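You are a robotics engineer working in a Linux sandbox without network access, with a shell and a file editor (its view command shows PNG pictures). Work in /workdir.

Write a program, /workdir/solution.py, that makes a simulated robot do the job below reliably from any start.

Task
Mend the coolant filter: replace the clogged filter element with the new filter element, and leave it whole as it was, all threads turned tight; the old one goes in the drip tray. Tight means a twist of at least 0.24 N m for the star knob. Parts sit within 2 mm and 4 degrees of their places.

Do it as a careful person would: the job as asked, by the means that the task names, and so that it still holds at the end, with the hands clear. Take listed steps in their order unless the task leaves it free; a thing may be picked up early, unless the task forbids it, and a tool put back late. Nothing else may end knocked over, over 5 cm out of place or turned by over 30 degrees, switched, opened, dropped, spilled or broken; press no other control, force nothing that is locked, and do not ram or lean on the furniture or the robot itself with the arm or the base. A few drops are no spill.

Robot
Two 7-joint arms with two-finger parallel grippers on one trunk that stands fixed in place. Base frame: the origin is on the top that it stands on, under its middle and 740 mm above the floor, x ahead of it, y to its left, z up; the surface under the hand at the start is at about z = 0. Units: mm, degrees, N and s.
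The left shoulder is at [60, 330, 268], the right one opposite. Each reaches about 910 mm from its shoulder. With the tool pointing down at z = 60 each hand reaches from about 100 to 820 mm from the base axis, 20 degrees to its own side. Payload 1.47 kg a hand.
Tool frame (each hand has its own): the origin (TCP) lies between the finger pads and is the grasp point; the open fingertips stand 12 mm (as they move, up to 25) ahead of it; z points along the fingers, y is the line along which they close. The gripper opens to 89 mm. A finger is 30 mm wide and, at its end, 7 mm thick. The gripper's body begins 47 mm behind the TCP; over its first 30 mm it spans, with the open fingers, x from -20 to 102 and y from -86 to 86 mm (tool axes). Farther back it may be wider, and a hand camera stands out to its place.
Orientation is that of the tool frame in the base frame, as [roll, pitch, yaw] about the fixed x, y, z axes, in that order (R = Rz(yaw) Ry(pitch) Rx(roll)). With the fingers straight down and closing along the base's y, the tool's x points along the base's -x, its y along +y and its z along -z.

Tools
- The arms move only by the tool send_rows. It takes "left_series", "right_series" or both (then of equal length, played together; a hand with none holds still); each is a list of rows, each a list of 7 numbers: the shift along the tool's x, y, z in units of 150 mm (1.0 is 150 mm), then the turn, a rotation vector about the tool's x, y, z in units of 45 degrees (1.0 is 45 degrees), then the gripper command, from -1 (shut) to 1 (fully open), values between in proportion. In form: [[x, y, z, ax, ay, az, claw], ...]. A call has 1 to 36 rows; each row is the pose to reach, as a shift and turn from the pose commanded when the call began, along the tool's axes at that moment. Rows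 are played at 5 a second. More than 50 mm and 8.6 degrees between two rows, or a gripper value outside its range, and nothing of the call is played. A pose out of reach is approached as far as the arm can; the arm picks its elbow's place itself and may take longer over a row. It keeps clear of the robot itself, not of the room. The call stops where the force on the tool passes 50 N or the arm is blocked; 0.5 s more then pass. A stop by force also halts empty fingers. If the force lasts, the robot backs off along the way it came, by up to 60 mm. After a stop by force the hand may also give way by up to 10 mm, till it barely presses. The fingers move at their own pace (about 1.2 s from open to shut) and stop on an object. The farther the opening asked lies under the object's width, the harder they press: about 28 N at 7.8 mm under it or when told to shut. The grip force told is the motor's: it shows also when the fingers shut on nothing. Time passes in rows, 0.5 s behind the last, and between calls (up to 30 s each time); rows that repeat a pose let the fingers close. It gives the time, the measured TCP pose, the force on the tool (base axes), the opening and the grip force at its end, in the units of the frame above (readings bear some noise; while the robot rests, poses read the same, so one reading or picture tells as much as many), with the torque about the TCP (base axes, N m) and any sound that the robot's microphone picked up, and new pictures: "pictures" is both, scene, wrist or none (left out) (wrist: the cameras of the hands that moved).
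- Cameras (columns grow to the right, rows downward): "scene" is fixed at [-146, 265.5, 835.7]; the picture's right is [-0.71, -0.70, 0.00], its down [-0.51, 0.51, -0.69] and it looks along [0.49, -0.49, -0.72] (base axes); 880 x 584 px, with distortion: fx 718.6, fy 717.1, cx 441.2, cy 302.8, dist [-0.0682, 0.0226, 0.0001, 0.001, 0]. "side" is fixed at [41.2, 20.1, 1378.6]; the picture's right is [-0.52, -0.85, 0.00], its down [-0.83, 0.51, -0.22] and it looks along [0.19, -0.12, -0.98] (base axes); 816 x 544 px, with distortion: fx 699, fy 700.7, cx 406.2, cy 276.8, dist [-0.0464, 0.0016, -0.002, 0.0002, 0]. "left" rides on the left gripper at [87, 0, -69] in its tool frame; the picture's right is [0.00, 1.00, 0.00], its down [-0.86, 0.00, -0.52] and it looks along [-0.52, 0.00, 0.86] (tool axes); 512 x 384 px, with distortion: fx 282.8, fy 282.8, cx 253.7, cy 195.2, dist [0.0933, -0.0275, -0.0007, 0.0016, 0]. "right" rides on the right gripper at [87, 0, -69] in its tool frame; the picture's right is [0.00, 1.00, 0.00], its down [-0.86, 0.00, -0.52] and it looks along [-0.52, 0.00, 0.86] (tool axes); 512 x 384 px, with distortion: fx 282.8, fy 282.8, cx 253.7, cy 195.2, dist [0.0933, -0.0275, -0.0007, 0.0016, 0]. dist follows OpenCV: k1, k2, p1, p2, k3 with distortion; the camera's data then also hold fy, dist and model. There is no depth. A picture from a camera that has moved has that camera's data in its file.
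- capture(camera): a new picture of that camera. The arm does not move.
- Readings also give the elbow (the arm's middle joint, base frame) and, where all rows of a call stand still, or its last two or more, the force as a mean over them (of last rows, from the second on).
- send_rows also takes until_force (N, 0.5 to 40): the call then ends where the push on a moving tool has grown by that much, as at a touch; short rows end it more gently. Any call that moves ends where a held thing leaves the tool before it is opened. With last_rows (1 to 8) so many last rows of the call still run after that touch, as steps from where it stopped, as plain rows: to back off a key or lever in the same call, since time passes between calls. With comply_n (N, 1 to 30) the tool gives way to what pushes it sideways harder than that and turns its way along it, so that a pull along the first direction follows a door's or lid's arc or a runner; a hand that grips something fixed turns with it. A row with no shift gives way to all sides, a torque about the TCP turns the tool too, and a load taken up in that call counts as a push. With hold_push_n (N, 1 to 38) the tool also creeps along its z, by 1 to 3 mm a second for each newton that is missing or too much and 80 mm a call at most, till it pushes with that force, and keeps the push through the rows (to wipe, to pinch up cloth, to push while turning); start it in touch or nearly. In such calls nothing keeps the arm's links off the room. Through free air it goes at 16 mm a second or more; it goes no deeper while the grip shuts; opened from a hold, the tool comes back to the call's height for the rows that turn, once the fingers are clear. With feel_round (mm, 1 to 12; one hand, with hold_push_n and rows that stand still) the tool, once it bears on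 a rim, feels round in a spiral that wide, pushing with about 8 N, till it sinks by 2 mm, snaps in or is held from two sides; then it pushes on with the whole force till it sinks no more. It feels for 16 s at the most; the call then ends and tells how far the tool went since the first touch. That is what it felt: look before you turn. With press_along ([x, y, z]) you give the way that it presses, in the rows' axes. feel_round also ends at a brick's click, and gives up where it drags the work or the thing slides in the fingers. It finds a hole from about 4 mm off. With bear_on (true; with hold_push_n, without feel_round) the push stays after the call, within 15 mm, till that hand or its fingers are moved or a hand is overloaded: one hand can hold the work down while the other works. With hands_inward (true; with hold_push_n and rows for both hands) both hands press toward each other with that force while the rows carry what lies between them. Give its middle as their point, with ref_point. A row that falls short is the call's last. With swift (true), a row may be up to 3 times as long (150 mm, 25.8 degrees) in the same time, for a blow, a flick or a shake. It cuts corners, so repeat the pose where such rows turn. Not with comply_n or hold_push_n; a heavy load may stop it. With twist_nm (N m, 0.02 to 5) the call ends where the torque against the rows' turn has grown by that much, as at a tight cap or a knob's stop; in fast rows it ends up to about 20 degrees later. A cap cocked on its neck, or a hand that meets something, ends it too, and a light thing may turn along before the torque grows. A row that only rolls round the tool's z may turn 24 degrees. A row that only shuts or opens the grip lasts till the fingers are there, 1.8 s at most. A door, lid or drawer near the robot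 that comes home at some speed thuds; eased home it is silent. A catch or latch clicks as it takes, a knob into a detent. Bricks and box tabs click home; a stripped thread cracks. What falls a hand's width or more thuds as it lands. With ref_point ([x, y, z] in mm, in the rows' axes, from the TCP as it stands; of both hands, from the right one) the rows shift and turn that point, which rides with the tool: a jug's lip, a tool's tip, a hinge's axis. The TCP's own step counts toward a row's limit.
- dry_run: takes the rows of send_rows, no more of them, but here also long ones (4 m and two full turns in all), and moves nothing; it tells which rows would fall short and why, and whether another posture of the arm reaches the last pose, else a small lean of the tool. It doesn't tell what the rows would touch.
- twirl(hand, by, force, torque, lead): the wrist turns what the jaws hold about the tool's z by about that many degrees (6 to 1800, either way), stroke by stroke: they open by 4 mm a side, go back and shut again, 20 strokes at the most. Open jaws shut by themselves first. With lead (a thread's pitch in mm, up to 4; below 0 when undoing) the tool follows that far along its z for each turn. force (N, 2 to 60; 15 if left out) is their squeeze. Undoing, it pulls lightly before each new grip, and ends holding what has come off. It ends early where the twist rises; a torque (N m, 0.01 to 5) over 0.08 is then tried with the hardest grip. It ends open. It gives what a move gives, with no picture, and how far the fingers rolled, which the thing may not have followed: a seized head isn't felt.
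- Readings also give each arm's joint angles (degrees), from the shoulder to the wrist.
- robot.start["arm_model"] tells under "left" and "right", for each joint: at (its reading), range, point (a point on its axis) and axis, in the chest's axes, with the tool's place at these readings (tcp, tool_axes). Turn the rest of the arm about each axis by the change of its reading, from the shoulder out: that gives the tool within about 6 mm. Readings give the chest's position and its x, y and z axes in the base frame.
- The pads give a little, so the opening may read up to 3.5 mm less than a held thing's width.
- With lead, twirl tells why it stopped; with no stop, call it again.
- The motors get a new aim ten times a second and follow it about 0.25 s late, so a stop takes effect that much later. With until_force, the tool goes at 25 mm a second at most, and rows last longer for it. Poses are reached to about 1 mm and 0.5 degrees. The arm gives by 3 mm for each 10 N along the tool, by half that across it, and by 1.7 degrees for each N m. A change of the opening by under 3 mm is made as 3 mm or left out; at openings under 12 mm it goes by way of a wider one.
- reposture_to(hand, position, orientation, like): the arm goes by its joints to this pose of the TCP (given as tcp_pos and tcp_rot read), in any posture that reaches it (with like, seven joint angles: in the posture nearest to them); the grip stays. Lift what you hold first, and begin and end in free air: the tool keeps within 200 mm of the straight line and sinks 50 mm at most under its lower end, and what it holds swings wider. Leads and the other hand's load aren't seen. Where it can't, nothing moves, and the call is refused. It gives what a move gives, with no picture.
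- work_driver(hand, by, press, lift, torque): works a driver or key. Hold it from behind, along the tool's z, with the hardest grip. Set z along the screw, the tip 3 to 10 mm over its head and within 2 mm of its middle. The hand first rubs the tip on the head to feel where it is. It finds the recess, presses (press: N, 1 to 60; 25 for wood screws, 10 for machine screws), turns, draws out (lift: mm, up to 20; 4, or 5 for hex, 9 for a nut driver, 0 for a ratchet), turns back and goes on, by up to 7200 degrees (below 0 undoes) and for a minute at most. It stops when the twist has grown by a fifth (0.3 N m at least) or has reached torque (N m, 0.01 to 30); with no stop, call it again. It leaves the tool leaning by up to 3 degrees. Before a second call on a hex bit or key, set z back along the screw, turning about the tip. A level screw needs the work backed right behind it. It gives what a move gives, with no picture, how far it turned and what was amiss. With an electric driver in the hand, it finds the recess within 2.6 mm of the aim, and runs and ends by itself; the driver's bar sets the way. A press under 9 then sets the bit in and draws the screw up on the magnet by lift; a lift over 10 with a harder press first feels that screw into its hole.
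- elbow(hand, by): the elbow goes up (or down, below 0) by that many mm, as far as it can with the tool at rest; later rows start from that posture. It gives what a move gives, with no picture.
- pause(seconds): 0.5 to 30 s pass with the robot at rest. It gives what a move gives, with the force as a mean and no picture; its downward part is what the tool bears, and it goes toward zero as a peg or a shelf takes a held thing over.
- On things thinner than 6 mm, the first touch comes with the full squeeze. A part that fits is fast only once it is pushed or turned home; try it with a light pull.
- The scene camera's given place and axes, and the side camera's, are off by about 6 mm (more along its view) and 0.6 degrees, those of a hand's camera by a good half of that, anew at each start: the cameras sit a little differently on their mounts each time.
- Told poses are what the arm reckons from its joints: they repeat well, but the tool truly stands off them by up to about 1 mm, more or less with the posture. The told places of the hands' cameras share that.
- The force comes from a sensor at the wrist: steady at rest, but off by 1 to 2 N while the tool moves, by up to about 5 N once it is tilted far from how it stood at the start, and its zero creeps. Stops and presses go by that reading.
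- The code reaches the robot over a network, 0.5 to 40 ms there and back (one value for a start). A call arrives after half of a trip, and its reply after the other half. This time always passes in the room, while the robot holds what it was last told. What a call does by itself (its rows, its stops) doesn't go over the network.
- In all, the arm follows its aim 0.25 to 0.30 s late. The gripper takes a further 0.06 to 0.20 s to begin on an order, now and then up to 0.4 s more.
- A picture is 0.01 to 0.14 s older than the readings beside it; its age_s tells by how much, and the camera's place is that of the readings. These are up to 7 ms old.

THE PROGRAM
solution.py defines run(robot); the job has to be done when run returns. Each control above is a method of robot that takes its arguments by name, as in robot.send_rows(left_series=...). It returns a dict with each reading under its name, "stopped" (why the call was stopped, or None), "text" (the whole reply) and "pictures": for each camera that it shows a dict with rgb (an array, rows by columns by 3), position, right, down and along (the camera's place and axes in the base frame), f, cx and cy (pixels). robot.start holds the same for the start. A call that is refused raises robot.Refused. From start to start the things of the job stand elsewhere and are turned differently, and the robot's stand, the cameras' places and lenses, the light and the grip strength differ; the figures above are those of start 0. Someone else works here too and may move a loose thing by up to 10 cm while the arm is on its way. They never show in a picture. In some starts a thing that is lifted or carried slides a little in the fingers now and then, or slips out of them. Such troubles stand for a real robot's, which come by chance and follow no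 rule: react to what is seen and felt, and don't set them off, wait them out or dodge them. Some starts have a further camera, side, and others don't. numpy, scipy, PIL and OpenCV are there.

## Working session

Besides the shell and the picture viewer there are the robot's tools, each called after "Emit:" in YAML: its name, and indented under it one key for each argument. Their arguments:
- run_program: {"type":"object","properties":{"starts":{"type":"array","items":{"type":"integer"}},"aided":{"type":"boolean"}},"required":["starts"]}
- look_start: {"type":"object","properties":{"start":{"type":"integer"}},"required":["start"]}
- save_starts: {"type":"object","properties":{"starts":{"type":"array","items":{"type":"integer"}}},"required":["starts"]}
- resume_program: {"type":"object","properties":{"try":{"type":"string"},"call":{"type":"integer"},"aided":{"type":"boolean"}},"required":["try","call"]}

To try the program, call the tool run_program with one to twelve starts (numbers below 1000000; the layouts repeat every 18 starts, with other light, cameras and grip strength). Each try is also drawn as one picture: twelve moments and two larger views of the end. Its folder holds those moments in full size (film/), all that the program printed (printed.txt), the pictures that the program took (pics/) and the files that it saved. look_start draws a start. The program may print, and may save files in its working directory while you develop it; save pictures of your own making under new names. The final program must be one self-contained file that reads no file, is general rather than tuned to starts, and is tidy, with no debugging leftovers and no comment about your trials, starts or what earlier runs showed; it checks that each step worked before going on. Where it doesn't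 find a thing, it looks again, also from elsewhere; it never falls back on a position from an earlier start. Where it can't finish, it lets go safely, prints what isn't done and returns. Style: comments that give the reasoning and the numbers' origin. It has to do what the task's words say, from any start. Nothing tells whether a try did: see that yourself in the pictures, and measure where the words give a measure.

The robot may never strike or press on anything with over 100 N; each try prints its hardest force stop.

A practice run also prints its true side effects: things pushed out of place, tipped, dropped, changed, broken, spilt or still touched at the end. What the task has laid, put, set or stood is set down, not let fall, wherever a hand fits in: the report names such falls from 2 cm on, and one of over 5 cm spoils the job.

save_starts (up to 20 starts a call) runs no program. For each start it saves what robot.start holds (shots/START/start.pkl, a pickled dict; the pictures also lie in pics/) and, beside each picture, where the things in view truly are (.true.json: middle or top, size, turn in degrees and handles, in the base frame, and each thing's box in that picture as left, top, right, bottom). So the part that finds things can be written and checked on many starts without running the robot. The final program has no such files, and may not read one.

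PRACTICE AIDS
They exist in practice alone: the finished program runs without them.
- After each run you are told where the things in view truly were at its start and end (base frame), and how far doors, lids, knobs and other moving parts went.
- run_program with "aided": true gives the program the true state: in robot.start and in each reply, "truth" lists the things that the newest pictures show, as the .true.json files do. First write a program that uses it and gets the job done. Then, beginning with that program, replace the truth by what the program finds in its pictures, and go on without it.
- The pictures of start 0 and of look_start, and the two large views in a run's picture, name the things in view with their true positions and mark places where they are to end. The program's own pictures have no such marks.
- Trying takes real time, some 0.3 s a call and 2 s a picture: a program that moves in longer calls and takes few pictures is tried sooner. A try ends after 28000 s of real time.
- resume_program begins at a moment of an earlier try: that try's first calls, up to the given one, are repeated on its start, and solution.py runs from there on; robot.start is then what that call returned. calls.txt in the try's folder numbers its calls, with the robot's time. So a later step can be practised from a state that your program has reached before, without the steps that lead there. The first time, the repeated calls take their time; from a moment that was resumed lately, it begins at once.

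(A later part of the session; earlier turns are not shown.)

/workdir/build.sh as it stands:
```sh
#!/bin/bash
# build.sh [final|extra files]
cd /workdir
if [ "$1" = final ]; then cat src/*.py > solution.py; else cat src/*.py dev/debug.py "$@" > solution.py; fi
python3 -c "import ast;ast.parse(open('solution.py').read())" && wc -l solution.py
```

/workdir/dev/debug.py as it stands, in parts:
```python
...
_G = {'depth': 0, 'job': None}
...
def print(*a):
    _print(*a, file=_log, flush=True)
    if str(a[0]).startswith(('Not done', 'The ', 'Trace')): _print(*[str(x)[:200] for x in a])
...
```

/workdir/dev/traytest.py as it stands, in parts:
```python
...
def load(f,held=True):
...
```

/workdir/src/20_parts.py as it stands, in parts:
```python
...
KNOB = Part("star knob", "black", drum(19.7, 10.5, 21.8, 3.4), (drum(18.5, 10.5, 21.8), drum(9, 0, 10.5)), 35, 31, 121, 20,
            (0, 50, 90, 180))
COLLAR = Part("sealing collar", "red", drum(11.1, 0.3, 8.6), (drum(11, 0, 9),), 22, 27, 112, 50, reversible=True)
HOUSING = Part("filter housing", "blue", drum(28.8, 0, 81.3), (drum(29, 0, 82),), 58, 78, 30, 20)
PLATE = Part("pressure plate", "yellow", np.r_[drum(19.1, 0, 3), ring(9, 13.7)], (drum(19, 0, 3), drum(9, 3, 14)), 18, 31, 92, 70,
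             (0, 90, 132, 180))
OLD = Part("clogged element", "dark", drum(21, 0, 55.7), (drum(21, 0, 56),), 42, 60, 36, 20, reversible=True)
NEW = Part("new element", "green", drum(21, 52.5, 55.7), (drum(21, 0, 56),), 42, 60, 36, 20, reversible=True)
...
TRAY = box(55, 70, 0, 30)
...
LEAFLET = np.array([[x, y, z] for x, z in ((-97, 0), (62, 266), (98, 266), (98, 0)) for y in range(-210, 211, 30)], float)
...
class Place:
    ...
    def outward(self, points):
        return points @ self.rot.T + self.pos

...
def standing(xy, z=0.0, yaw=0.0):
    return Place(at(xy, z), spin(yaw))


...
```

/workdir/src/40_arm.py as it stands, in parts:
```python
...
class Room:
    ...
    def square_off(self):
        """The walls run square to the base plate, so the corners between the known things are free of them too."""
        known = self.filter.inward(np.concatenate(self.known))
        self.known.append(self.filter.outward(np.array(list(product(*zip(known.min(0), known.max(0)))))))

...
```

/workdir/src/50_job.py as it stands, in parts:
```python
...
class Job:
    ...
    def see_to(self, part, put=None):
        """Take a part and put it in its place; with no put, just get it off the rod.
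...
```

```bash
cd /workdir && for r in runs/062_*; do echo == $r; grep -E "INJ|locate [A-Z]+ =|Trying|Done|Not done|\(70\.00\)|twists" $r/log.txt | cut -c1-170; done
```

```text
== runs/062_start116
INJ KNOB P(370.5 -57.2 66.3 y-4 t2.4)
  Trying again, because the star knob slipped out.
locate KNOB = None P(242.6 -89.7 7.4 y142 t50.3) mid [236.  -84.6  14.3] az 142 TRUE 
INJ OLD P(437.3 -242.1 113.2 y10 t0.3)
  Trying again, because the clogged element slipped out.
locate OLD = None P(468.3 -100.4 21.2 y-44 t89.9) mid [ 488.5 -119.8   21.2] az -44 TRUE 
  Trying again, because the clogged element may not stand as it should.
locate OLD = None P(463.1 -131.6 0.0 y-0 t0.0) mid [ 463.1 -131.6   28. ] az 0 TRUE 
INJ OLD P(459.1 -118.0 96.0 y17 t0.7)
  Trying again, because the clogged element slipped out.
locate OLD = None P(480.0 -106.6 0.0 y-0 t0.0) mid [ 480.  -106.6   28. ] az 0 TRUE 
  Trying again, because things keep being moved.
   twists [0.15, 0.16, 0.24, 0.26, 0.32, 0.35, 0.42, 0.44] [0.65, 0.34, 0.29, 0.48, 0.43, 0.44] op 34.8
Done: the new element is in, the knob is tight and the clogged element is in the tray.
== runs/062_start123
INJ COLLAR P(303.7 -230.0 60.5 y40 t0.5)
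  Trying again, because the sealing collar slipped out.
locate COLLAR = None P(326.3 -227.2 0.0 y-0 t0.0) mid [ 326.3 -227.2    4.5] az 0 TRUE 
INJ OLD P(371.0 -168.9 96.8 y42 t2.4)
  Trying again, because the clogged element slipped out.
locate OLD = None P(388.4 -152.9 0.0 y-0 t0.0) mid [ 388.4 -152.9   28. ] az 0 TRUE 
INJ KNOB P(188.0 116.6 67.0 y61 t5.9)
  Trying again, because the star knob slipped out.
locate KNOB = None P(202.8 113.5 22.7 y-168 t0.1) mid [202.8 113.5  11.8] az -168 TRUE 
  Trying again, because the star knob may not stand as it should.
locate KNOB = None P(300.9 -58.9 18.5 y-92 t90.0) mid [300.6 -69.7  18.5] az -92 TRUE 
  Trying again, because the star knob may not stand as it should.
locate KNOB = None P(309.8 -68.9 0.0 y57 t0.0) mid [309.8 -68.9  10.9] az 0 TRUE 
   twists [0.14, 0.21, 0.26, 0.3, 0.34, 0.4, 0.45] [0.7, 0.53, 0.38, 0.48, 0.21, 0.41] op 34.7
Done: the new element is in, the knob is tight and the clogged element is in the tray.
== runs/062_start125
INJ KNOB P(397.5 -323.0 66.6 y-4 t0.1)
  Trying again, because the star knob slipped out.
locate KNOB = None P(375.5 -328.2 0.0 y53 t0.0) mid [ 375.5 -328.2   10.9] az 0 TRUE 
INJ PLATE P(338.9 -328.1 86.3 y-7 t0.0)
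  Trying again, because the pressure plate slipped out.
locate PLATE = None P(342.2 -346.6 0.0 y-0 t0.0) mid [ 342.2 -346.6    7. ] az 0 TRUE 
  Trying again, because the pressure plate slipped out.
locate PLATE = None P(291.0 -391.7 0.0 y-0 t0.0) mid [ 291.  -391.7    7. ] az 0 TRUE 
INJ PLATE P(292.7 -397.5 66.8 y0 t0.5)
  Trying again, because the pressure plate slipped out.
locate PLATE = None P(306.9 -400.6 0.0 y0 t0.0) mid [ 306.9 -400.6    7. ] az 0 TRUE 
   twists [-0.01, 0.17, 0.22, 0.25, 0.33, 0.36, 0.42, 0.44] [0.52, 0.5, 0.59, 0.37, 0.16, 0.49] op 34.7
Done: the new element is in, the knob is tight and the clogged element is in the tray.
== runs/062_start128
INJ KNOB P(269.9 -49.3 65.8 y60 t0.3)
  Trying again, because the star knob slipped out.
locate KNOB = None P(276.3 -27.7 8.3 y41 t51.8) mid [282.8 -22.1  15. ] az 41 TRUE 
  Trying again, because the filter housing may not stand as it should.
locate HOUSING = None P(372.3 -88.9 0.0 y0 t0.0) mid [372.3 -88.9  41. ] az 0 TRUE 
INJ PLATE P(166.8 30.1 71.7 y72 t0.7)
  Trying again, because the pressure plate slipped out.
locate PLATE = None P(173.8 47.4 0.0 y-0 t0.0) mid [173.8  47.4   7. ] az 0 TRUE 
INJ NEW P(287.6 157.1 177.7 y78 t0.7)
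  Trying again, because the new element slipped out.
locate NEW = None P(351.7 92.7 22.2 y-166 t89.9) mid [378.9  99.5  22.2] az 14 TRUE 
  Trying again, because the new element may not stand as it should.
locate NEW = None P(180.7 -78.3 0.0 y0 t0.0) mid [180.7 -78.3  28. ] az 0 TRUE 
  Trying again, because things keep being moved.
   twists [0.13, 0.18, 0.19, 0.27, 0.31, 0.34, 0.43, 0.47] [0.84, 0.6, 0.32, 0.33, 0.39, 0.35] op 34.7
Done: the new element is in, the knob is tight and the clogged element is in the tray.
== runs/062_start130
INJ KNOB P(385.9 22.0 85.5 y62 t0.5)
  Trying again, because the star knob slipped out.
locate KNOB = None P(321.2 -84.4 22.9 y-104 t0.0) mid [321.2 -84.4  12. ] az 76 TRUE 
INJ PLATE P(233.4 84.3 67.3 y88 t3.4)
  Trying again, because the pressure plate slipped out.
locate PLATE = None P(237.5 98.0 0.0 y0 t0.0) mid [237.5  98.    7. ] az 0 TRUE 
INJ PLATE P(254.6 51.7 84.3 y40 t0.1)
  Trying again, because the pressure plate slipped out.
locate PLATE = None P(237.4 60.3 0.0 y-0 t0.0) mid [237.4  60.3   7. ] az 0 TRUE 
  Trying again, because the star knob may not stand as it should.
locate KNOB = None P(235.6 24.0 18.4 y30 t89.6) mid [226.1  18.6  18.4] az -150 TRUE 
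  Trying again, because the star knob may not stand as it should.
locate KNOB = None P(202.8 34.8 0.0 y1 t0.0) mid [202.8  34.8  10.9] az 0 TRUE 
   twists [0.12, 0.17, 0.22, 0.22, 0.31, 0.17, 0.34, 0.42, 0.43] [0.83, 0.4, 0.26, 0.35, 0.27, 0.5] op 34.7
Done: the new element is in, the knob is tight and the clogged element is in the tray.
== runs/062_start133
INJ KNOB P(314.1 -159.7 65.8 y41 t0.6)
  Trying again, because the star knob slipped out.
locate KNOB = None P(240.8 -231.8 22.2 y-111 t0.0) mid [ 240.8 -231.8   11.3] az -111 TRUE 
INJ OLD P(158.6 104.1 151.7 y40 t0.3)
  Trying again, because the clogged element slipped out.
locate OLD = None P(159.5 -6.0 20.6 y129 t89.9) mid [141.7  15.6  20.6] az 129 TRUE 
  Trying again, because the clogged element may not stand as it should.
locate OLD = None P(399.4 -348.7 0.0 y0 t0.0) mid [ 399.4 -348.7   28. ] az 0 TRUE 
INJ COLLAR P(288.7 -22.6 60.4 y46 t0.8)
  Trying again, because the sealing collar slipped out.
locate COLLAR = None P(270.4 -61.4 0.0 y0 t0.0) mid [270.4 -61.4   4.5] az 0 TRUE 
  Trying again, because the star knob may not stand as it should.
locate KNOB = None P(263.5 -51.5 18.0 y-176 t89.3) mid [252.6 -52.3  18.2] az -176 TRUE 
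  Trying again, because the star knob may not stand as it should.
locate KNOB = None P(253.7 -52.2 0.0 y31 t0.0) mid [253.7 -52.2  10.9] az 0 TRUE 
   twists [0.11, 0.2, 0.24, 0.35, 0.34, 0.32, 0.38, 0.45, 0.38, 0.51] [0.83, 0.55, 0.56, 0.49, 0.35, 0.28] op 35.1
Done: the new element is in, the knob is tight and the clogged element is in the tray.
```

Emit:
save_starts:
  starts: [130]

```text
shots/130: start.pkl, pics/000_scene.true.json, pics/000_right.true.json, pics/000_left.true.json, pics/000_side.true.json
```

```bash
cd /workdir && sed -n 305,313p runs/061_start130/calls.txt | cut -c1-200; grep -E "^ROD|locate KNOB =" runs/061_start130/log.txt | cut -c1-200
cat > dev/flip.py <<'EOF'

# ======== development only: go on from the moment at which the plate lies upside down
import pickle
class _Proxy:
    def __init__(s, robot, start): s._r, s.start = robot, start
    def __getattr__(s, k): return getattr(s._r, k)
def run(robot):
    st = pickle.load(open('/workdir/shots/130/start.pkl', 'rb'))
    job = Job(_Proxy(robot, st)); _G['job'] = job
    job.arm.readings.update(robot.start); job.arm.asked = 0
    room = job.room
    room.leaflet = standing((515, 250), 0, 2); room.known.append(room.leaflet.outward(LEAFLET))
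    room.tray = standing((446, -237.5), 0, -2); room.known.append(room.tray.outward(TRAY))
    room.filter = standing((180.3, 189.2)); room.square_off()
    job.mount = np.array([-0.17, 0.99, -1.75, -0.08, 0.01, 0.06])
    job.places.update({KNOB: standing((340, -48)), COLLAR: standing((209.7, 20.5)), HOUSING: standing((240.5, -79.3)),
                       NEW: standing(room.filter.xy, NEW.seat), OLD: standing(room.tray.xy, 4)})
    try: job.see_to(PLATE, job.thread); print('The plate is on')
    except Trouble as e: print('Not done', e)
EOF
./build.sh dev/flip.py
```

```text
305 561.0 s send_rows
306 561.9 s reposture_to
307 563.5 s send_rows
308 564.6 s send_rows
309 566.2 s send_rows
310 567.0 s send_rows
311 569.5 s pause
312 571.0 s send_rows
313 572.2 s send_rows
ROD cal [180.3 189.2] felt [179.3 190. ] seen [180.5 189.3] bias(tool) [1.2 0.7 0. ] res 0.10 32
locate KNOB = None P(328.5 -7.7 23.4 y-169 t0.0) mid [328.5  -7.7  12.5] az 11 TRUE 
1737 solution.py
```

Emit:
resume_program:
  try: "061_start130"
  call: 311

```text
start 130: the program ran to its end; ended at 713 s after 85 calls; force stops 0; side effects: none; picture: runs/064_start130/film.png
truly, at the start (base frame, mm): new filter element middle [337.0, 109.0, 28.0], turned -145.0 degrees; filter housing middle [180.0, 190.0, 71.0], turned -90.0 degrees; star knob middle [180.0, 190.0, 132.0], turned -90.0 degrees; tray top [444.0, -237.0, 4.0], turned -93.0 degrees; leaflet middle [516.0, 246.0, 133.0], turned -85.0 degrees; drip tray middle [444.0, -237.0, 15.0], turned -93.0 degrees
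truly, at the end (base frame, mm): new filter element middle [180.0, 190.0, 64.0], turned -103.0 degrees; pressure plate middle [180.0, 190.0, 99.0], turned -92.0 degrees; filter housing middle [243.0, -78.0, 41.0], turned -160.0 degrees; sealing collar middle [212.0, 23.0, 5.0], turned -130.0 degrees; star knob middle [340.0, -48.0, 11.0], turned -23.0 degrees; clogged filter element middle [450.0, -237.0, 32.0], turned -169.0 degrees; tray top [444.0, -237.0, 4.0], turned -93.0 degrees; leaflet middle [516.0, 246.0, 133.0], turned -85.0 degrees
The plate is on
```

```bash
cd /workdir && cut -c1-190 runs/064_start130/log.txt
```

```text
> locate PLATE call 1
   find_pose 1 4 views [279.5 221.1] (0.85 P(279.4 220.5 13.2 y-151 t0.0)) 
locate PLATE = None P(279.4 220.5 13.2 y-151 t0.0) mid [279.4 220.5   6.2] az -151 TRUE 
> pick PLATE call 17
 reach_for PLATE =  P(279.4 220.5 13.2 y-151 t0.0) q[53 52  2 77 36 73 48] lean 40
> park call 27
     carry t618 [275. 172.] dq 3 del 6 dp 1 foot 35
     carry t621 [259. 124.] dq 6 del 13 dp 0 foot 35
     carry t625 [198.  87.] dq 22 del 51 dp 0 foot 52
     carry t628 [184.  60.] dq 0 del 1 dp 1 foot 88
 bring_over .. .. (70.00) 83.87 30 = P(184.4 60.0 23.4 y180 t69.8)  q[  45   36    2  106   43   97 -152]
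  #38 send_rows t635 P(184.5 60.4 23.0 y180 t69.4) op 37.1 F [1.4 0.  1.3] stopped in row 11 TOUCH  
 lower P(184.4 60.0 23.4 y180 t69.8) = -0.39 
 let_go = P(166.7 60.4 21.4 y112 t70.4) 
! park Lost the pressure plate may not stand as it should
  Trying again, because the pressure plate may not stand as it should.
> locate PLATE call 40
   find_pose 2 4 views [181.2  61.8] (0.86 P(180.7 60.1 -0.6 y48 t0.0)) 
locate PLATE = None P(181.3 60.6 0.0 y0 t0.0) mid [181.3  60.6   7. ] az 0 TRUE 
> pick PLATE call 56
   lastlook PLATE match 0.93 shift [ 0.2 -0.4]
 reach_for PLATE =  P(181.0 59.1 0.0 y0 t0.0) q[ 70  11   2 142  -1  27 -46] lean 0
> thread call 65
     carry t684 [232.  38.] dq 0 del 1 dp 1 foot 35
     carry t687 [279.   9.] dq 0 del 1 dp 1 foot 35
     carry t689 [298.  45.] dq 0 del 0 dp 1 foot 35
     carry t691 [314.  79.] dq 1 del 2 dp 1 foot 35
     carry t695 [254. 140.] dq 0 del 1 dp 1 foot 129
     carry t698 [181. 188.] dq 5 del 5 dp 1 foot 153
 bring_over ([180.3 189.2  92. ]) (0) (0) 61 = P(180.3 188.9 122.9 y100 t0.1)  q[ 77  14   0 107   0  59 -23]
  #79 send_rows t702 P(179.8 188.9 157.9 y100 t0.1) op 17.6 F [0.2 0.1 0.3] stopped in row 10 TOUCH  
  #80 send_rows t703 P(179.8 188.6 157.7 y100 t0.1) op 17.6 F [ 0.2 -0.1  0.3] stopped in row 4 TOUCH  
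 lower P(180.3 188.9 122.9 y100 t0.1) 46 = 34.77 
 #81 send_rows t708 P(179.5 187.9 122.7 y100 t0.8) op 17.6 F [ 0.3 -0.1  0.8] stopped in row 2 (right hand): it sank and bears again, or is held from two sides ['the right tool went since th
  #82 send_rows t709 P(179.5 188.0 122.7 y100 t0.8) op 17.6 F [0.2 0.1 0.8] stopped in row 3 TOUCH  
 lower P(179.5 187.9 122.9 y100 t0.1) 36 = -0.23 
 let_go = P(179.5 188.6 91.9 y-20 t0.6) 
 seen_on_rod () PLATE = True P(180.3 189.2 92.0 y0 t0.0)
The plate is on
```

```bash
cd /workdir && ./build.sh final && cp solution.py old/final_v6.py && cp -r src old/src_v6 && python3 -m pyflakes solution.py 2>/dev/null; awk 'length>130' solution.py | wc -l; grep -n -E "open\(|pickle|import " solution.py
```

```text
1601 solution.py
0
8:from contextlib import suppress
9:from dataclasses import dataclass
10:from itertools import chain, product
12:import cv2
13:import numpy as np
14:from scipy.optimize import least_squares, minimize
15:from scipy.spatial import ConvexHull
16:from scipy.spatial.distance import cdist
17:from scipy.spatial.transform import Rotation
```

Emit:
run_program:
  starts: [2700,2719,2738,2757,2776,2795,2814,2833,2852,2871,2890,2909]

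```text
start 2700: the program ran to its end; ended at 1323 s after 763 calls; force stops 0; side effects: none; picture: runs/065_start2700/film.png
truly, at the start (base frame, mm): new filter element middle [221.0, -162.0, 28.0], turned 152.0 degrees; filter housing middle [180.0, -10.0, 71.0], turned -90.0 degrees; sealing collar middle [180.0, -10.0, 116.0], turned -90.0 degrees; star knob middle [180.0, -10.0, 132.0], turned -90.0 degrees; tray top [481.0, -351.0, 4.0], turned -94.0 degrees; leaflet middle [499.0, -16.0, 133.0], turned -80.0 degrees; drip tray middle [481.0, -351.0, 15.0], turned -94.0 degrees
truly, at the end (base frame, mm): new filter element middle [180.0, -10.0, 64.0], turned -83.0 degrees; filter housing middle [180.0, -10.0, 71.0], turned -100.0 degrees; sealing collar middle [180.0, -10.0, 117.0], turned -70.0 degrees; star knob middle [180.0, -10.0, 132.0], turned -168.0 degrees; tray top [481.0, -351.0, 4.0], turned -94.0 degrees; leaflet middle [499.0, -16.0, 133.0], turned -80.0 degrees
Finding the things
Taking the star knob off
  Trying again, because the star knob slipped out.
Taking the sealing collar off
Taking the filter housing off
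Taking the pressure plate off
Putting the clogged element in the tray
Fitting the new element
  Trying again, because the new element slipped out.
Fitting the pressure plate
  Trying again, because the pressure plate slipped out.
Fitting the filter housing
Fitting the sealing collar
Screwing the star knob tight
  Trying again, because the star knob slipped out.
  Trying again, because the fingers did not close on the star knob.
  Trying again, because the star knob may not stand as it should.
  Trying again, because the star knob may not stand as it should.
Done: the new element is in, the knob is tight and the clogged element is in the tray.

start 2719: the program ran to its end; ended at 965 s after 536 calls; force stops 0; side effects: none; picture: runs/065_start2719/film.png
truly, at the start (base frame, mm): new filter element middle [152.0, 147.0, 28.0], turned 66.0 degrees; filter housing middle [230.0, 140.0, 71.0], turned -90.0 degrees; sealing collar middle [230.0, 140.0, 116.0], turned -90.0 degrees; star knob middle [230.0, 140.0, 132.0], turned -90.0 degrees; tray top [457.0, -249.0, 4.0], turned -90.0 degrees; leaflet middle [475.0, 221.0, 133.0], turned -81.0 degrees
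truly, at the end (base frame, mm): new filter element middle [230.0, 140.0, 64.0], turned -34.0 degrees; filter housing middle [230.0, 140.0, 71.0], turned -48.0 degrees; sealing collar middle [230.0, 140.0, 117.0], turned -70.0 degrees; star knob middle [230.0, 140.0, 132.0], turned -28.0 degrees; clogged filter element middle [459.0, -255.0, 32.0], turned -91.0 degrees; tray top [457.0, -249.0, 4.0], turned -90.0 degrees; leaflet middle [475.0, 221.0, 133.0], turned -81.0 degrees
Finding the things
Taking the star knob off
Taking the sealing collar off
Taking the filter housing off
Taking the pressure plate off
  Trying again, because the pressure plate slipped out.
Putting the clogged element in the tray
Fitting the new element
Fitting the pressure plate
Fitting the filter housing
Fitting the sealing collar
Screwing the star knob tight
Done: the new element is in, the knob is tight and the clogged element is in the tray.

start 2738: the program ran to its end; ended at 941 s after 525 calls; force stops 0; side effects: none; picture: runs/065_start2738/film.png
truly, at the start (base frame, mm): new filter element middle [366.0, 119.0, 28.0], turned -142.0 degrees; filter housing middle [230.0, 140.0, 71.0], turned -90.0 degrees; sealing collar middle [230.0, 140.0, 116.0], turned -90.0 degrees; star knob middle [230.0, 140.0, 132.0], turned -90.0 degrees; tray top [446.0, -247.0, 4.0], turned -102.0 degrees; leaflet middle [549.0, 215.0, 133.0], turned -91.0 degrees; drip tray middle [446.0, -247.0, 15.0], turned -102.0 degrees
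truly, at the end (base frame, mm): new filter element middle [230.0, 140.0, 64.0], turned -121.0 degrees; filter housing middle [230.0, 140.0, 71.0], turned -70.0 degrees; star knob middle [230.0, 140.0, 132.0], turned -28.0 degrees; clogged filter element middle [447.0, -249.0, 32.0], turned -170.0 degrees; tray top [446.0, -247.0, 4.0], turned -102.0 degrees; leaflet middle [549.0, 215.0, 133.0], turned -91.0 degrees
Finding the things
Taking the star knob off
Taking the sealing collar off
Taking the filter housing off
Taking the pressure plate off
Putting the clogged element in the tray
Fitting the new element
Fitting the pressure plate
Fitting the filter housing
Fitting the sealing collar
Screwing the star knob tight
Done: the new element is in, the knob is tight and the clogged element is in the tray.

start 2757: the program ran to its end; ended at 992 s after 568 calls; force stops 0; side effects: none; picture: runs/065_start2757/film.png
truly, at the start (base frame, mm): new filter element middle [327.0, 100.0, 28.0], turned 120.0 degrees; filter housing middle [230.0, 140.0, 71.0], turned -90.0 degrees; sealing collar middle [230.0, 140.0, 116.0], turned -90.0 degrees; star knob middle [230.0, 140.0, 132.0], turned -90.0 degrees; tray top [612.0, -201.0, 4.0], turned -74.0 degrees; leaflet middle [559.0, 139.0, 133.0], turned -103.0 degrees; drip tray middle [612.0, -201.0, 15.0], turned -74.0 degrees
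truly, at the end (base frame, mm): new filter element middle [230.0, 140.0, 64.0], turned 140.0 degrees; filter housing middle [230.0, 140.0, 71.0], turned -81.0 degrees; sealing collar middle [230.0, 140.0, 117.0], turned -78.0 degrees; star knob middle [230.0, 140.0, 132.0], turned -28.0 degrees; clogged filter element middle [608.0, -198.0, 32.0], turned -130.0 degrees; tray top [612.0, -201.0, 4.0], turned -74.0 degrees; leaflet middle [559.0, 139.0, 133.0], turned -103.0 degrees
Finding the things
Taking the star knob off
Taking the sealing collar off
Taking the filter housing off
Taking the pressure plate off
Putting the clogged element in the tray
Fitting the new element
  Trying again, because the new element does not stand as it did.
Fitting the pressure plate
Fitting the filter housing
Fitting the sealing collar
Screwing the star knob tight
Done: the new element is in, the knob is tight and the clogged element is in the tray.

start 2776: the program ran to its end; ended at 948 s after 530 calls; force stops 0; side effects: none; picture: runs/065_start2776/film.png
truly, at the start (base frame, mm): new filter element middle [337.0, 109.0, 28.0], turned -145.0 degrees; filter housing middle [180.0, 190.0, 71.0], turned -90.0 degrees; sealing collar middle [180.0, 190.0, 116.0], turned -90.0 degrees; star knob middle [180.0, 190.0, 132.0], turned -90.0 degrees; tray top [444.0, -237.0, 4.0], turned -93.0 degrees; leaflet middle [516.0, 246.0, 133.0], turned -86.0 degrees; drip tray middle [444.0, -237.0, 15.0], turned -93.0 degrees
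truly, at the end (base frame, mm): new filter element middle [180.0, 190.0, 64.0], turned -104.0 degrees; filter housing middle [180.0, 190.0, 71.0], turned -179.0 degrees; sealing collar middle [181.0, 190.0, 117.0], turned -72.0 degrees; star knob middle [180.0, 190.0, 132.0], turned -126.0 degrees; clogged filter element middle [448.0, -240.0, 32.0], turned -170.0 degrees; tray top [444.0, -237.0, 4.0], turned -93.0 degrees; leaflet middle [516.0, 246.0, 133.0], turned -86.0 degrees
Finding the things
Taking the star knob off
Taking the sealing collar off
Taking the filter housing off
Taking the pressure plate off
Putting the clogged element in the tray
Fitting the new element
Fitting the pressure plate
Fitting the filter housing
Fitting the sealing collar
Screwing the star knob tight
Done: the new element is in, the knob is tight and the clogged element is in the tray.

start 2795: the program ran to its end; ended at 1126 s after 640 calls; force stops 0; side effects: none; picture: runs/065_start2795/film.png
truly, at the start (base frame, mm): new filter element middle [229.0, 2.0, 28.0], turned 141.0 degrees; filter housing middle [230.0, 140.0, 71.0], turned -90.0 degrees; sealing collar middle [230.0, 140.0, 116.0], turned -90.0 degrees; star knob middle [230.0, 140.0, 132.0], turned -90.0 degrees; tray top [449.0, -217.0, 4.0], turned -121.0 degrees; leaflet middle [493.0, 123.0, 133.0], turned -90.0 degrees; drip tray middle [449.0, -217.0, 15.0], turned -121.0 degrees
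truly, at the end (base frame, mm): new filter element middle [230.0, 140.0, 64.0], turned 140.0 degrees; filter housing middle [230.0, 140.0, 71.0], turned 98.0 degrees; sealing collar middle [230.0, 140.0, 117.0], turned 5.0 degrees; star knob middle [230.0, 140.0, 132.0], turned -43.0 degrees; clogged filter element middle [459.0, -217.0, 32.0], turned 170.0 degrees; tray top [449.0, -217.0, 4.0], turned -121.0 degrees; leaflet middle [493.0, 123.0, 133.0], turned -90.0 degrees
Finding the things
Taking the star knob off
Taking the sealing collar off
Taking the filter housing off
Taking the pressure plate off
Putting the clogged element in the tray
Fitting the new element
Fitting the pressure plate
Fitting the filter housing
  Trying again, because the filter housing does not stand as it did.
  Trying again, because the hand can't get at the filter housing.
Fitting the sealing collar
Screwing the star knob tight
Done: the new element is in, the knob is tight and the clogged element is in the tray.

start 2814: the program ran to its end; ended at 991 s after 558 calls; force stops 0; side effects: none; picture: runs/065_start2814/film.png
truly, at the start (base frame, mm): new filter element middle [148.0, -183.0, 28.0], turned 83.0 degrees; filter housing middle [180.0, -60.0, 71.0], turned -90.0 degrees; sealing collar middle [180.0, -60.0, 116.0], turned -90.0 degrees; star knob middle [180.0, -60.0, 132.0], turned -90.0 degrees; tray top [379.0, -391.0, 4.0], turned -125.0 degrees; leaflet middle [499.0, -43.0, 133.0], turned -82.0 degrees; drip tray middle [379.0, -391.0, 15.0], turned -125.0 degrees
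truly, at the end (base frame, mm): new filter element middle [180.0, -60.0, 64.0], turned 143.0 degrees; filter housing middle [180.0, -60.0, 71.0], turned -86.0 degrees; sealing collar middle [180.0, -60.0, 117.0], turned -90.0 degrees; star knob middle [180.0, -60.0, 132.0], turned -68.0 degrees; clogged filter element middle [378.0, -395.0, 32.0], turned -131.0 degrees; tray top [379.0, -391.0, 4.0], turned -125.0 degrees; leaflet middle [499.0, -43.0, 133.0], turned -82.0 degrees
Finding the things
Taking the star knob off
Taking the sealing collar off
Taking the filter housing off
  Trying again, because the filter housing may not stand as it should.
Taking the pressure plate off
Putting the clogged element in the tray
Fitting the new element
Fitting the pressure plate
  Trying again, because the pressure plate slipped out.
Fitting the filter housing
Fitting the sealing collar
Screwing the star knob tight
Done: the new element is in, the knob is tight and the clogged element is in the tray.

start 2833: the program ran to its end; ended at 979 s after 572 calls; force stops 0; side effects: none; picture: runs/065_start2833/film.png
truly, at the start (base frame, mm): new filter element middle [222.0, -70.0, 28.0], turned 30.0 degrees; filter housing middle [230.0, 140.0, 71.0], turned -90.0 degrees; sealing collar middle [230.0, 140.0, 116.0], turned -90.0 degrees; star knob middle [230.0, 140.0, 132.0], turned -90.0 degrees; tray top [469.0, -108.0, 4.0], turned -104.0 degrees; leaflet middle [445.0, 278.0, 133.0], turned -106.0 degrees; drip tray middle [469.0, -108.0, 15.0], turned -104.0 degrees
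truly, at the end (base frame, mm): new filter element middle [230.0, 140.0, 64.0], turned 69.0 degrees; filter housing middle [230.0, 140.0, 71.0], turned -91.0 degrees; sealing collar middle [230.0, 140.0, 117.0], turned -101.0 degrees; star knob middle [230.0, 140.0, 132.0], turned -30.0 degrees; clogged filter element middle [476.0, -109.0, 32.0], turned -170.0 degrees; tray top [469.0, -108.0, 4.0], turned -104.0 degrees; leaflet middle [445.0, 278.0, 133.0], turned -106.0 degrees; drip tray middle [469.0, -108.0, 15.0], turned -104.0 degrees
Finding the things
Taking the star knob off
Taking the sealing collar off
Taking the filter housing off
Taking the pressure plate off
Putting the clogged element in the tray
Fitting the new element
Fitting the pressure plate
Fitting the filter housing
Fitting the sealing collar
Screwing the star knob tight
Done: the new element is in, the knob is tight and the clogged element is in the tray.

start 2852: the program ran to its end; ended at 950 s after 549 calls; force stops 0; side effects: none; picture: runs/065_start2852/film.png
truly, at the start (base frame, mm): new filter element middle [290.0, -309.0, 28.0], turned -116.0 degrees; filter housing middle [347.0, -233.0, 71.0], turned -45.0 degrees; sealing collar middle [347.0, -233.0, 116.0], turned -45.0 degrees; star knob middle [347.0, -233.0, 132.0], turned -45.0 degrees; tray top [524.0, -274.0, 4.0], turned -67.0 degrees; leaflet middle [576.0, 0.0, 133.0], turned -48.0 degrees; drip tray middle [524.0, -274.0, 15.0], turned -67.0 degrees
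truly, at the end (base frame, mm): new filter element middle [347.0, -233.0, 64.0], turned 4.0 degrees; filter housing middle [347.0, -233.0, 71.0], turned -25.0 degrees; sealing collar middle [347.0, -233.0, 117.0], turned -26.0 degrees; star knob middle [347.0, -233.0, 132.0], turned -30.0 degrees; clogged filter element middle [522.0, -273.0, 32.0], turned -65.0 degrees; tray top [524.0, -274.0, 4.0], turned -67.0 degrees; drip tray middle [524.0, -274.0, 15.0], turned -67.0 degrees; leaflet middle [576.0, 0.0, 133.0], turned -48.0 degrees
Finding the things
Taking the star knob off
Taking the sealing collar off
Taking the filter housing off
Taking the pressure plate off
Putting the clogged element in the tray
Fitting the new element
Fitting the pressure plate
  Trying again, because the pressure plate does not stand as it did.
Fitting the filter housing
Fitting the sealing collar
Screwing the star knob tight
Done: the new element is in, the knob is tight and the clogged element is in the tray.

start 2871: the program ran to its end; ended at 1053 s after 603 calls; force stops 0; side effects: none; picture: runs/065_start2871/film.png
truly, at the start (base frame, mm): new filter element middle [100.0, -136.0, 28.0], turned 125.0 degrees; filter housing middle [180.0, -10.0, 71.0], turned -90.0 degrees; sealing collar middle [180.0, -10.0, 116.0], turned -90.0 degrees; star knob middle [180.0, -10.0, 132.0], turned -90.0 degrees; tray top [459.0, -401.0, 4.0], turned -66.0 degrees; drip tray middle [459.0, -401.0, 15.0], turned -66.0 degrees; leaflet middle [522.0, 75.0, 133.0], turned -87.0 degrees
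truly, at the end (base frame, mm): new filter element middle [180.0, -10.0, 64.0], turned 142.0 degrees; filter housing middle [180.0, -10.0, 71.0], turned -112.0 degrees; sealing collar middle [180.0, -10.0, 117.0], turned -90.0 degrees; star knob middle [180.0, -10.0, 132.0], turned -47.0 degrees; tray top [459.0, -401.0, 4.0], turned -66.0 degrees; leaflet middle [522.0, 75.0, 133.0], turned -87.0 degrees
Finding the things
Taking the star knob off
Taking the sealing collar off
Taking the filter housing off
Taking the pressure plate off
  Trying again, because the pressure plate may not stand as it should.
Putting the clogged element in the tray
Fitting the new element
Fitting the pressure plate
  Trying again, because the pressure plate slipped out.
  Trying again, because the pressure plate slipped out.
Fitting the filter housing
Fitting the sealing collar
Screwing the star knob tight
Done: the new element is in, the knob is tight and the clogged element is in the tray.

start 2890: the program ran to its end; ended at 998 s after 558 calls; force stops 0; side effects: none; picture: runs/065_start2890/film.png
truly, at the start (base frame, mm): new filter element middle [523.0, -257.0, 28.0], turned 141.0 degrees; filter housing middle [346.0, -233.0, 71.0], turned -45.0 degrees; sealing collar middle [346.0, -233.0, 116.0], turned -45.0 degrees; star knob middle [346.0, -233.0, 132.0], turned -45.0 degrees; tray top [770.0, -332.0, 4.0], turned -39.0 degrees; leaflet middle [611.0, -6.0, 133.0], turned -49.0 degrees
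truly, at the end (base frame, mm): new filter element middle [347.0, -233.0, 64.0], turned 161.0 degrees; filter housing middle [346.0, -233.0, 71.0], turned -34.0 degrees; star knob middle [346.0, -233.0, 132.0], turned 33.0 degrees; clogged filter element middle [771.0, -331.0, 32.0], turned 35.0 degrees; tray top [770.0, -332.0, 4.0], turned -39.0 degrees; leaflet middle [611.0, -6.0, 133.0], turned -49.0 degrees
Finding the things
Taking the star knob off
Taking the sealing collar off
Taking the filter housing off
Taking the pressure plate off
  Trying again, because the pressure plate slipped out.
Putting the clogged element in the tray
Fitting the new element
Fitting the pressure plate
Fitting the filter housing
Fitting the sealing collar
Screwing the star knob tight
  Trying again, because things keep being moved.
Done: the new element is in, the knob is tight and the clogged element is in the tray.

start 2909: the program ran to its end; ended at 943 s after 552 calls; force stops 0; side effects: none; picture: runs/065_start2909/film.png
truly, at the start (base frame, mm): new filter element middle [220.0, -236.0, 28.0], turned 160.0 degrees; filter housing middle [180.0, -110.0, 71.0], turned -90.0 degrees; sealing collar middle [180.0, -110.0, 116.0], turned -90.0 degrees; star knob middle [180.0, -110.0, 132.0], turned -90.0 degrees; tray top [377.0, -464.0, 4.0], turned -88.0 degrees; leaflet middle [535.0, -81.0, 133.0], turned -97.0 degrees; drip tray middle [377.0, -464.0, 15.0], turned -88.0 degrees
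truly, at the end (base frame, mm): new filter element middle [180.0, -110.0, 64.0], turned -160.0 degrees; filter housing middle [180.0, -110.0, 71.0], turned -88.0 degrees; sealing collar middle [180.0, -110.0, 117.0], turned -126.0 degrees; star knob middle [180.0, -110.0, 132.0], turned -85.0 degrees; clogged filter element middle [377.0, -468.0, 32.0], turned -90.0 degrees; tray top [377.0, -464.0, 4.0], turned -88.0 degrees; leaflet middle [535.0, -81.0, 133.0], turned -97.0 degrees
Finding the things
Taking the star knob off
Taking the sealing collar off
Taking the filter housing off
  Trying again, because the filter housing slipped out.
Taking the pressure plate off
Putting the clogged element in the tray
Fitting the new element
Fitting the pressure plate
Fitting the filter housing
Fitting the sealing collar
  Trying again, because the sealing collar slipped out.
Screwing the star knob tight
Done: the new element is in, the knob is tight and the clogged element is in the tray.
```

```bash
cd /workdir && for r in 065_start2700 065_start2871; do ls runs/$r runs/$r/film | tr '\n' ' '; echo; ls runs/$r/pics | grep png | tr '\n' ' '; echo; done; cat montage.py
```

```text
runs/065_start2700: calls.txt film film.png pics printed.txt solution.py  runs/065_start2700/film: 00_0s.png 01_36s.png 02_92s.png 03_134s.png 04_219s.png 05_307s.png 06_470s.png 07_648s.png 08_798s.png 09_935s.png 10_1155s.png 11_1323s.png 
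000_left.png 000_right.png 000_scene.png 000_side.png 004_right.png 007_right.png 009_right.png 012_right.png 014_right.png 017_right.png 019_right.png 024_right.png 172_right.png 174_right.png 176_right.png 179_right.png 181_right.png 183_right.png 185_right.png 186_right.png 193_right.png 209_right.png 220_right.png 236_right.png 244_right.png 263_right.png 271_right.png 295_right.png 301_right.png 306_right.png 308_right.png 319_right.png 321_right.png 323_right.png 325_right.png 327_right.png 329_right.png 331_right.png 332_right.png 336_right.png 338_right.png 372_right.png 375_right.png 377_right.png 390_right.png 393_right.png 395_right.png 397_right.png 399_right.png 401_right.png 403_right.png 404_right.png 408_right.png 419_right.png 426_right.png 428_right.png 449_right.png 452_right.png 454_right.png 476_right.png 479_right.png 482_right.png 508_right.png 515_right.png 527_right.png 529_right.png 531_right.png 533_right.png 535_right.png 538_right.png 540_right.png 541_right.png 545_right.png 552_right.png 554_right.png 556_right.png 558_right.png 560_right.png 564_right.png 567_right.png 568_right.png 572_right.png 583_right.png 591_right.png 594_right.png 596_right.png 598_right.png 600_right.png 602_right.png 604_right.png 605_right.png 611_right.png 635_right.png 642_right.png 644_right.png 646_right.png 648_right.png 650_right.png 652_right.png 654_right.png 655_right.png 659_right.png 661_right.png 823_right.png 
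runs/065_start2871: calls.txt film film.png pics printed.txt solution.py  runs/065_start2871/film: 00_0s.png 01_37s.png 02_78s.png 03_119s.png 04_168s.png 05_243s.png 06_370s.png 07_510s.png 08_668s.png 09_781s.png 10_919s.png 11_1053s.png 
000_left.png 000_right.png 000_scene.png 000_side.png 004_right.png 007_right.png 009_right.png 012_right.png 014_right.png 017_right.png 019_right.png 024_right.png 172_right.png 183_right.png 194_right.png 203_right.png 217_right.png 226_right.png 238_right.png 246_right.png 248_right.png 251_right.png 253_right.png 255_right.png 257_right.png 259_right.png 260_right.png 264_right.png 281_right.png 286_right.png 290_right.png 292_right.png 342_right.png 345_right.png 347_right.png 360_right.png 362_right.png 364_right.png 366_right.png 368_right.png 370_right.png 372_right.png 373_right.png 376_right.png 379_right.png 389_right.png 391_right.png 393_right.png 395_right.png 397_right.png 400_right.png 402_right.png 403_right.png 406_right.png 408_right.png 431_right.png 434_right.png 436_right.png 462_right.png 466_right.png 468_right.png 486_right.png 491_right.png 493_right.png 659_right.png 
import cv2,numpy as np,sys
def montage(ims,cols,w,labels=None):
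    out=[]
    h=int(w*ims[0].shape[0]/ims[0].shape[1])
    for i,im in enumerate(ims):
        t=cv2.resize(im,(w,h),interpolation=cv2.INTER_AREA if im.shape[1]>w else cv2.INTER_CUBIC)
        if labels: cv2.putText(t,str(labels[i]),(5,20),0,0.6,(0,0,255),2)
        out.append(t)
    while len(out)%cols: out.append(np.zeros_like(out[0]))
    return np.vstack([np.hstack(out[i:i+cols]) for i in range(0,len(out),cols)])
if __name__=='__main__':
    out,cols,w=sys.argv[1],int(sys.argv[2]),int(sys.argv[3])
    fs=sys.argv[4:]
    cv2.imwrite(out,montage([cv2.imread(f) for f in fs],cols,w,[f.split('/')[-1][:-4] if 'shots' not in f else f.split('/')[1] for f in fs]))
```

View /workdir/runs/065_start2700/film.png

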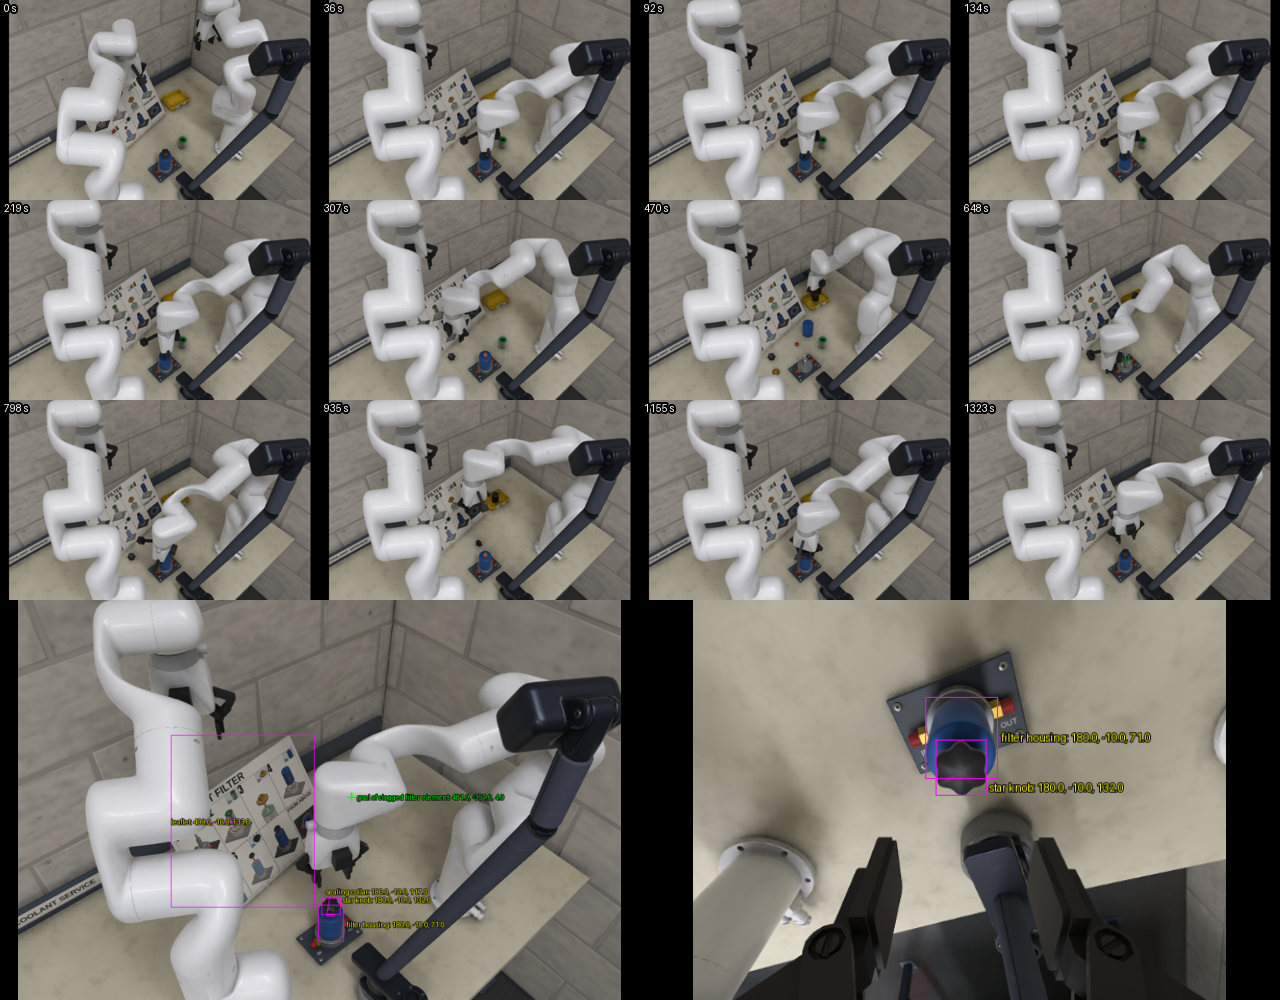

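```bash
cd /workdir && python3 montage.py v/chk.png 3 420 runs/065_start2700/pics/308_right.png runs/065_start2700/pics/306_right.png runs/065_start2700/film/09_935s.png runs/065_start2871/pics/290_right.png runs/065_start2871/pics/292_right.png runs/065_start2871/film/08_668s.png
```

```text
(no output)
```

View /workdir/v/chk.png

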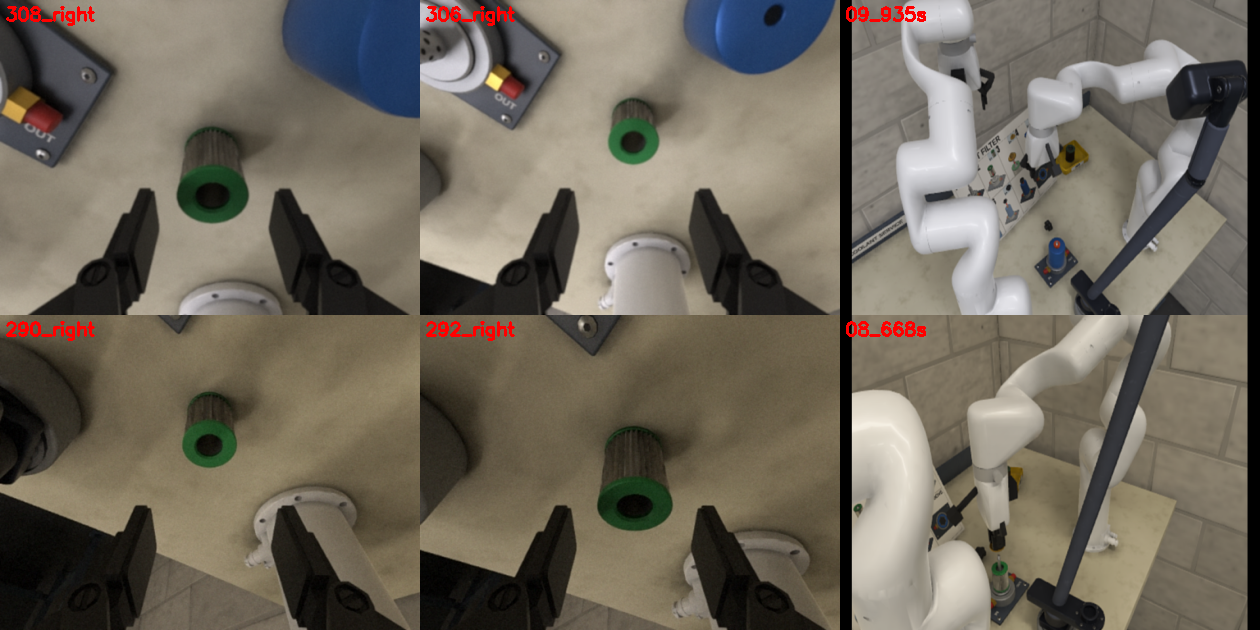

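```bash
cd /workdir && python3 montage.py v/chk.png 3 420 runs/065_start2700/pics/295_right.png runs/065_start2700/pics/301_right.png runs/065_start2700/film/09_935s.png runs/065_start2871/pics/281_right.png runs/065_start2871/pics/286_right.png runs/065_start2871/film/09_781s.png
```

```text
(no output)
```

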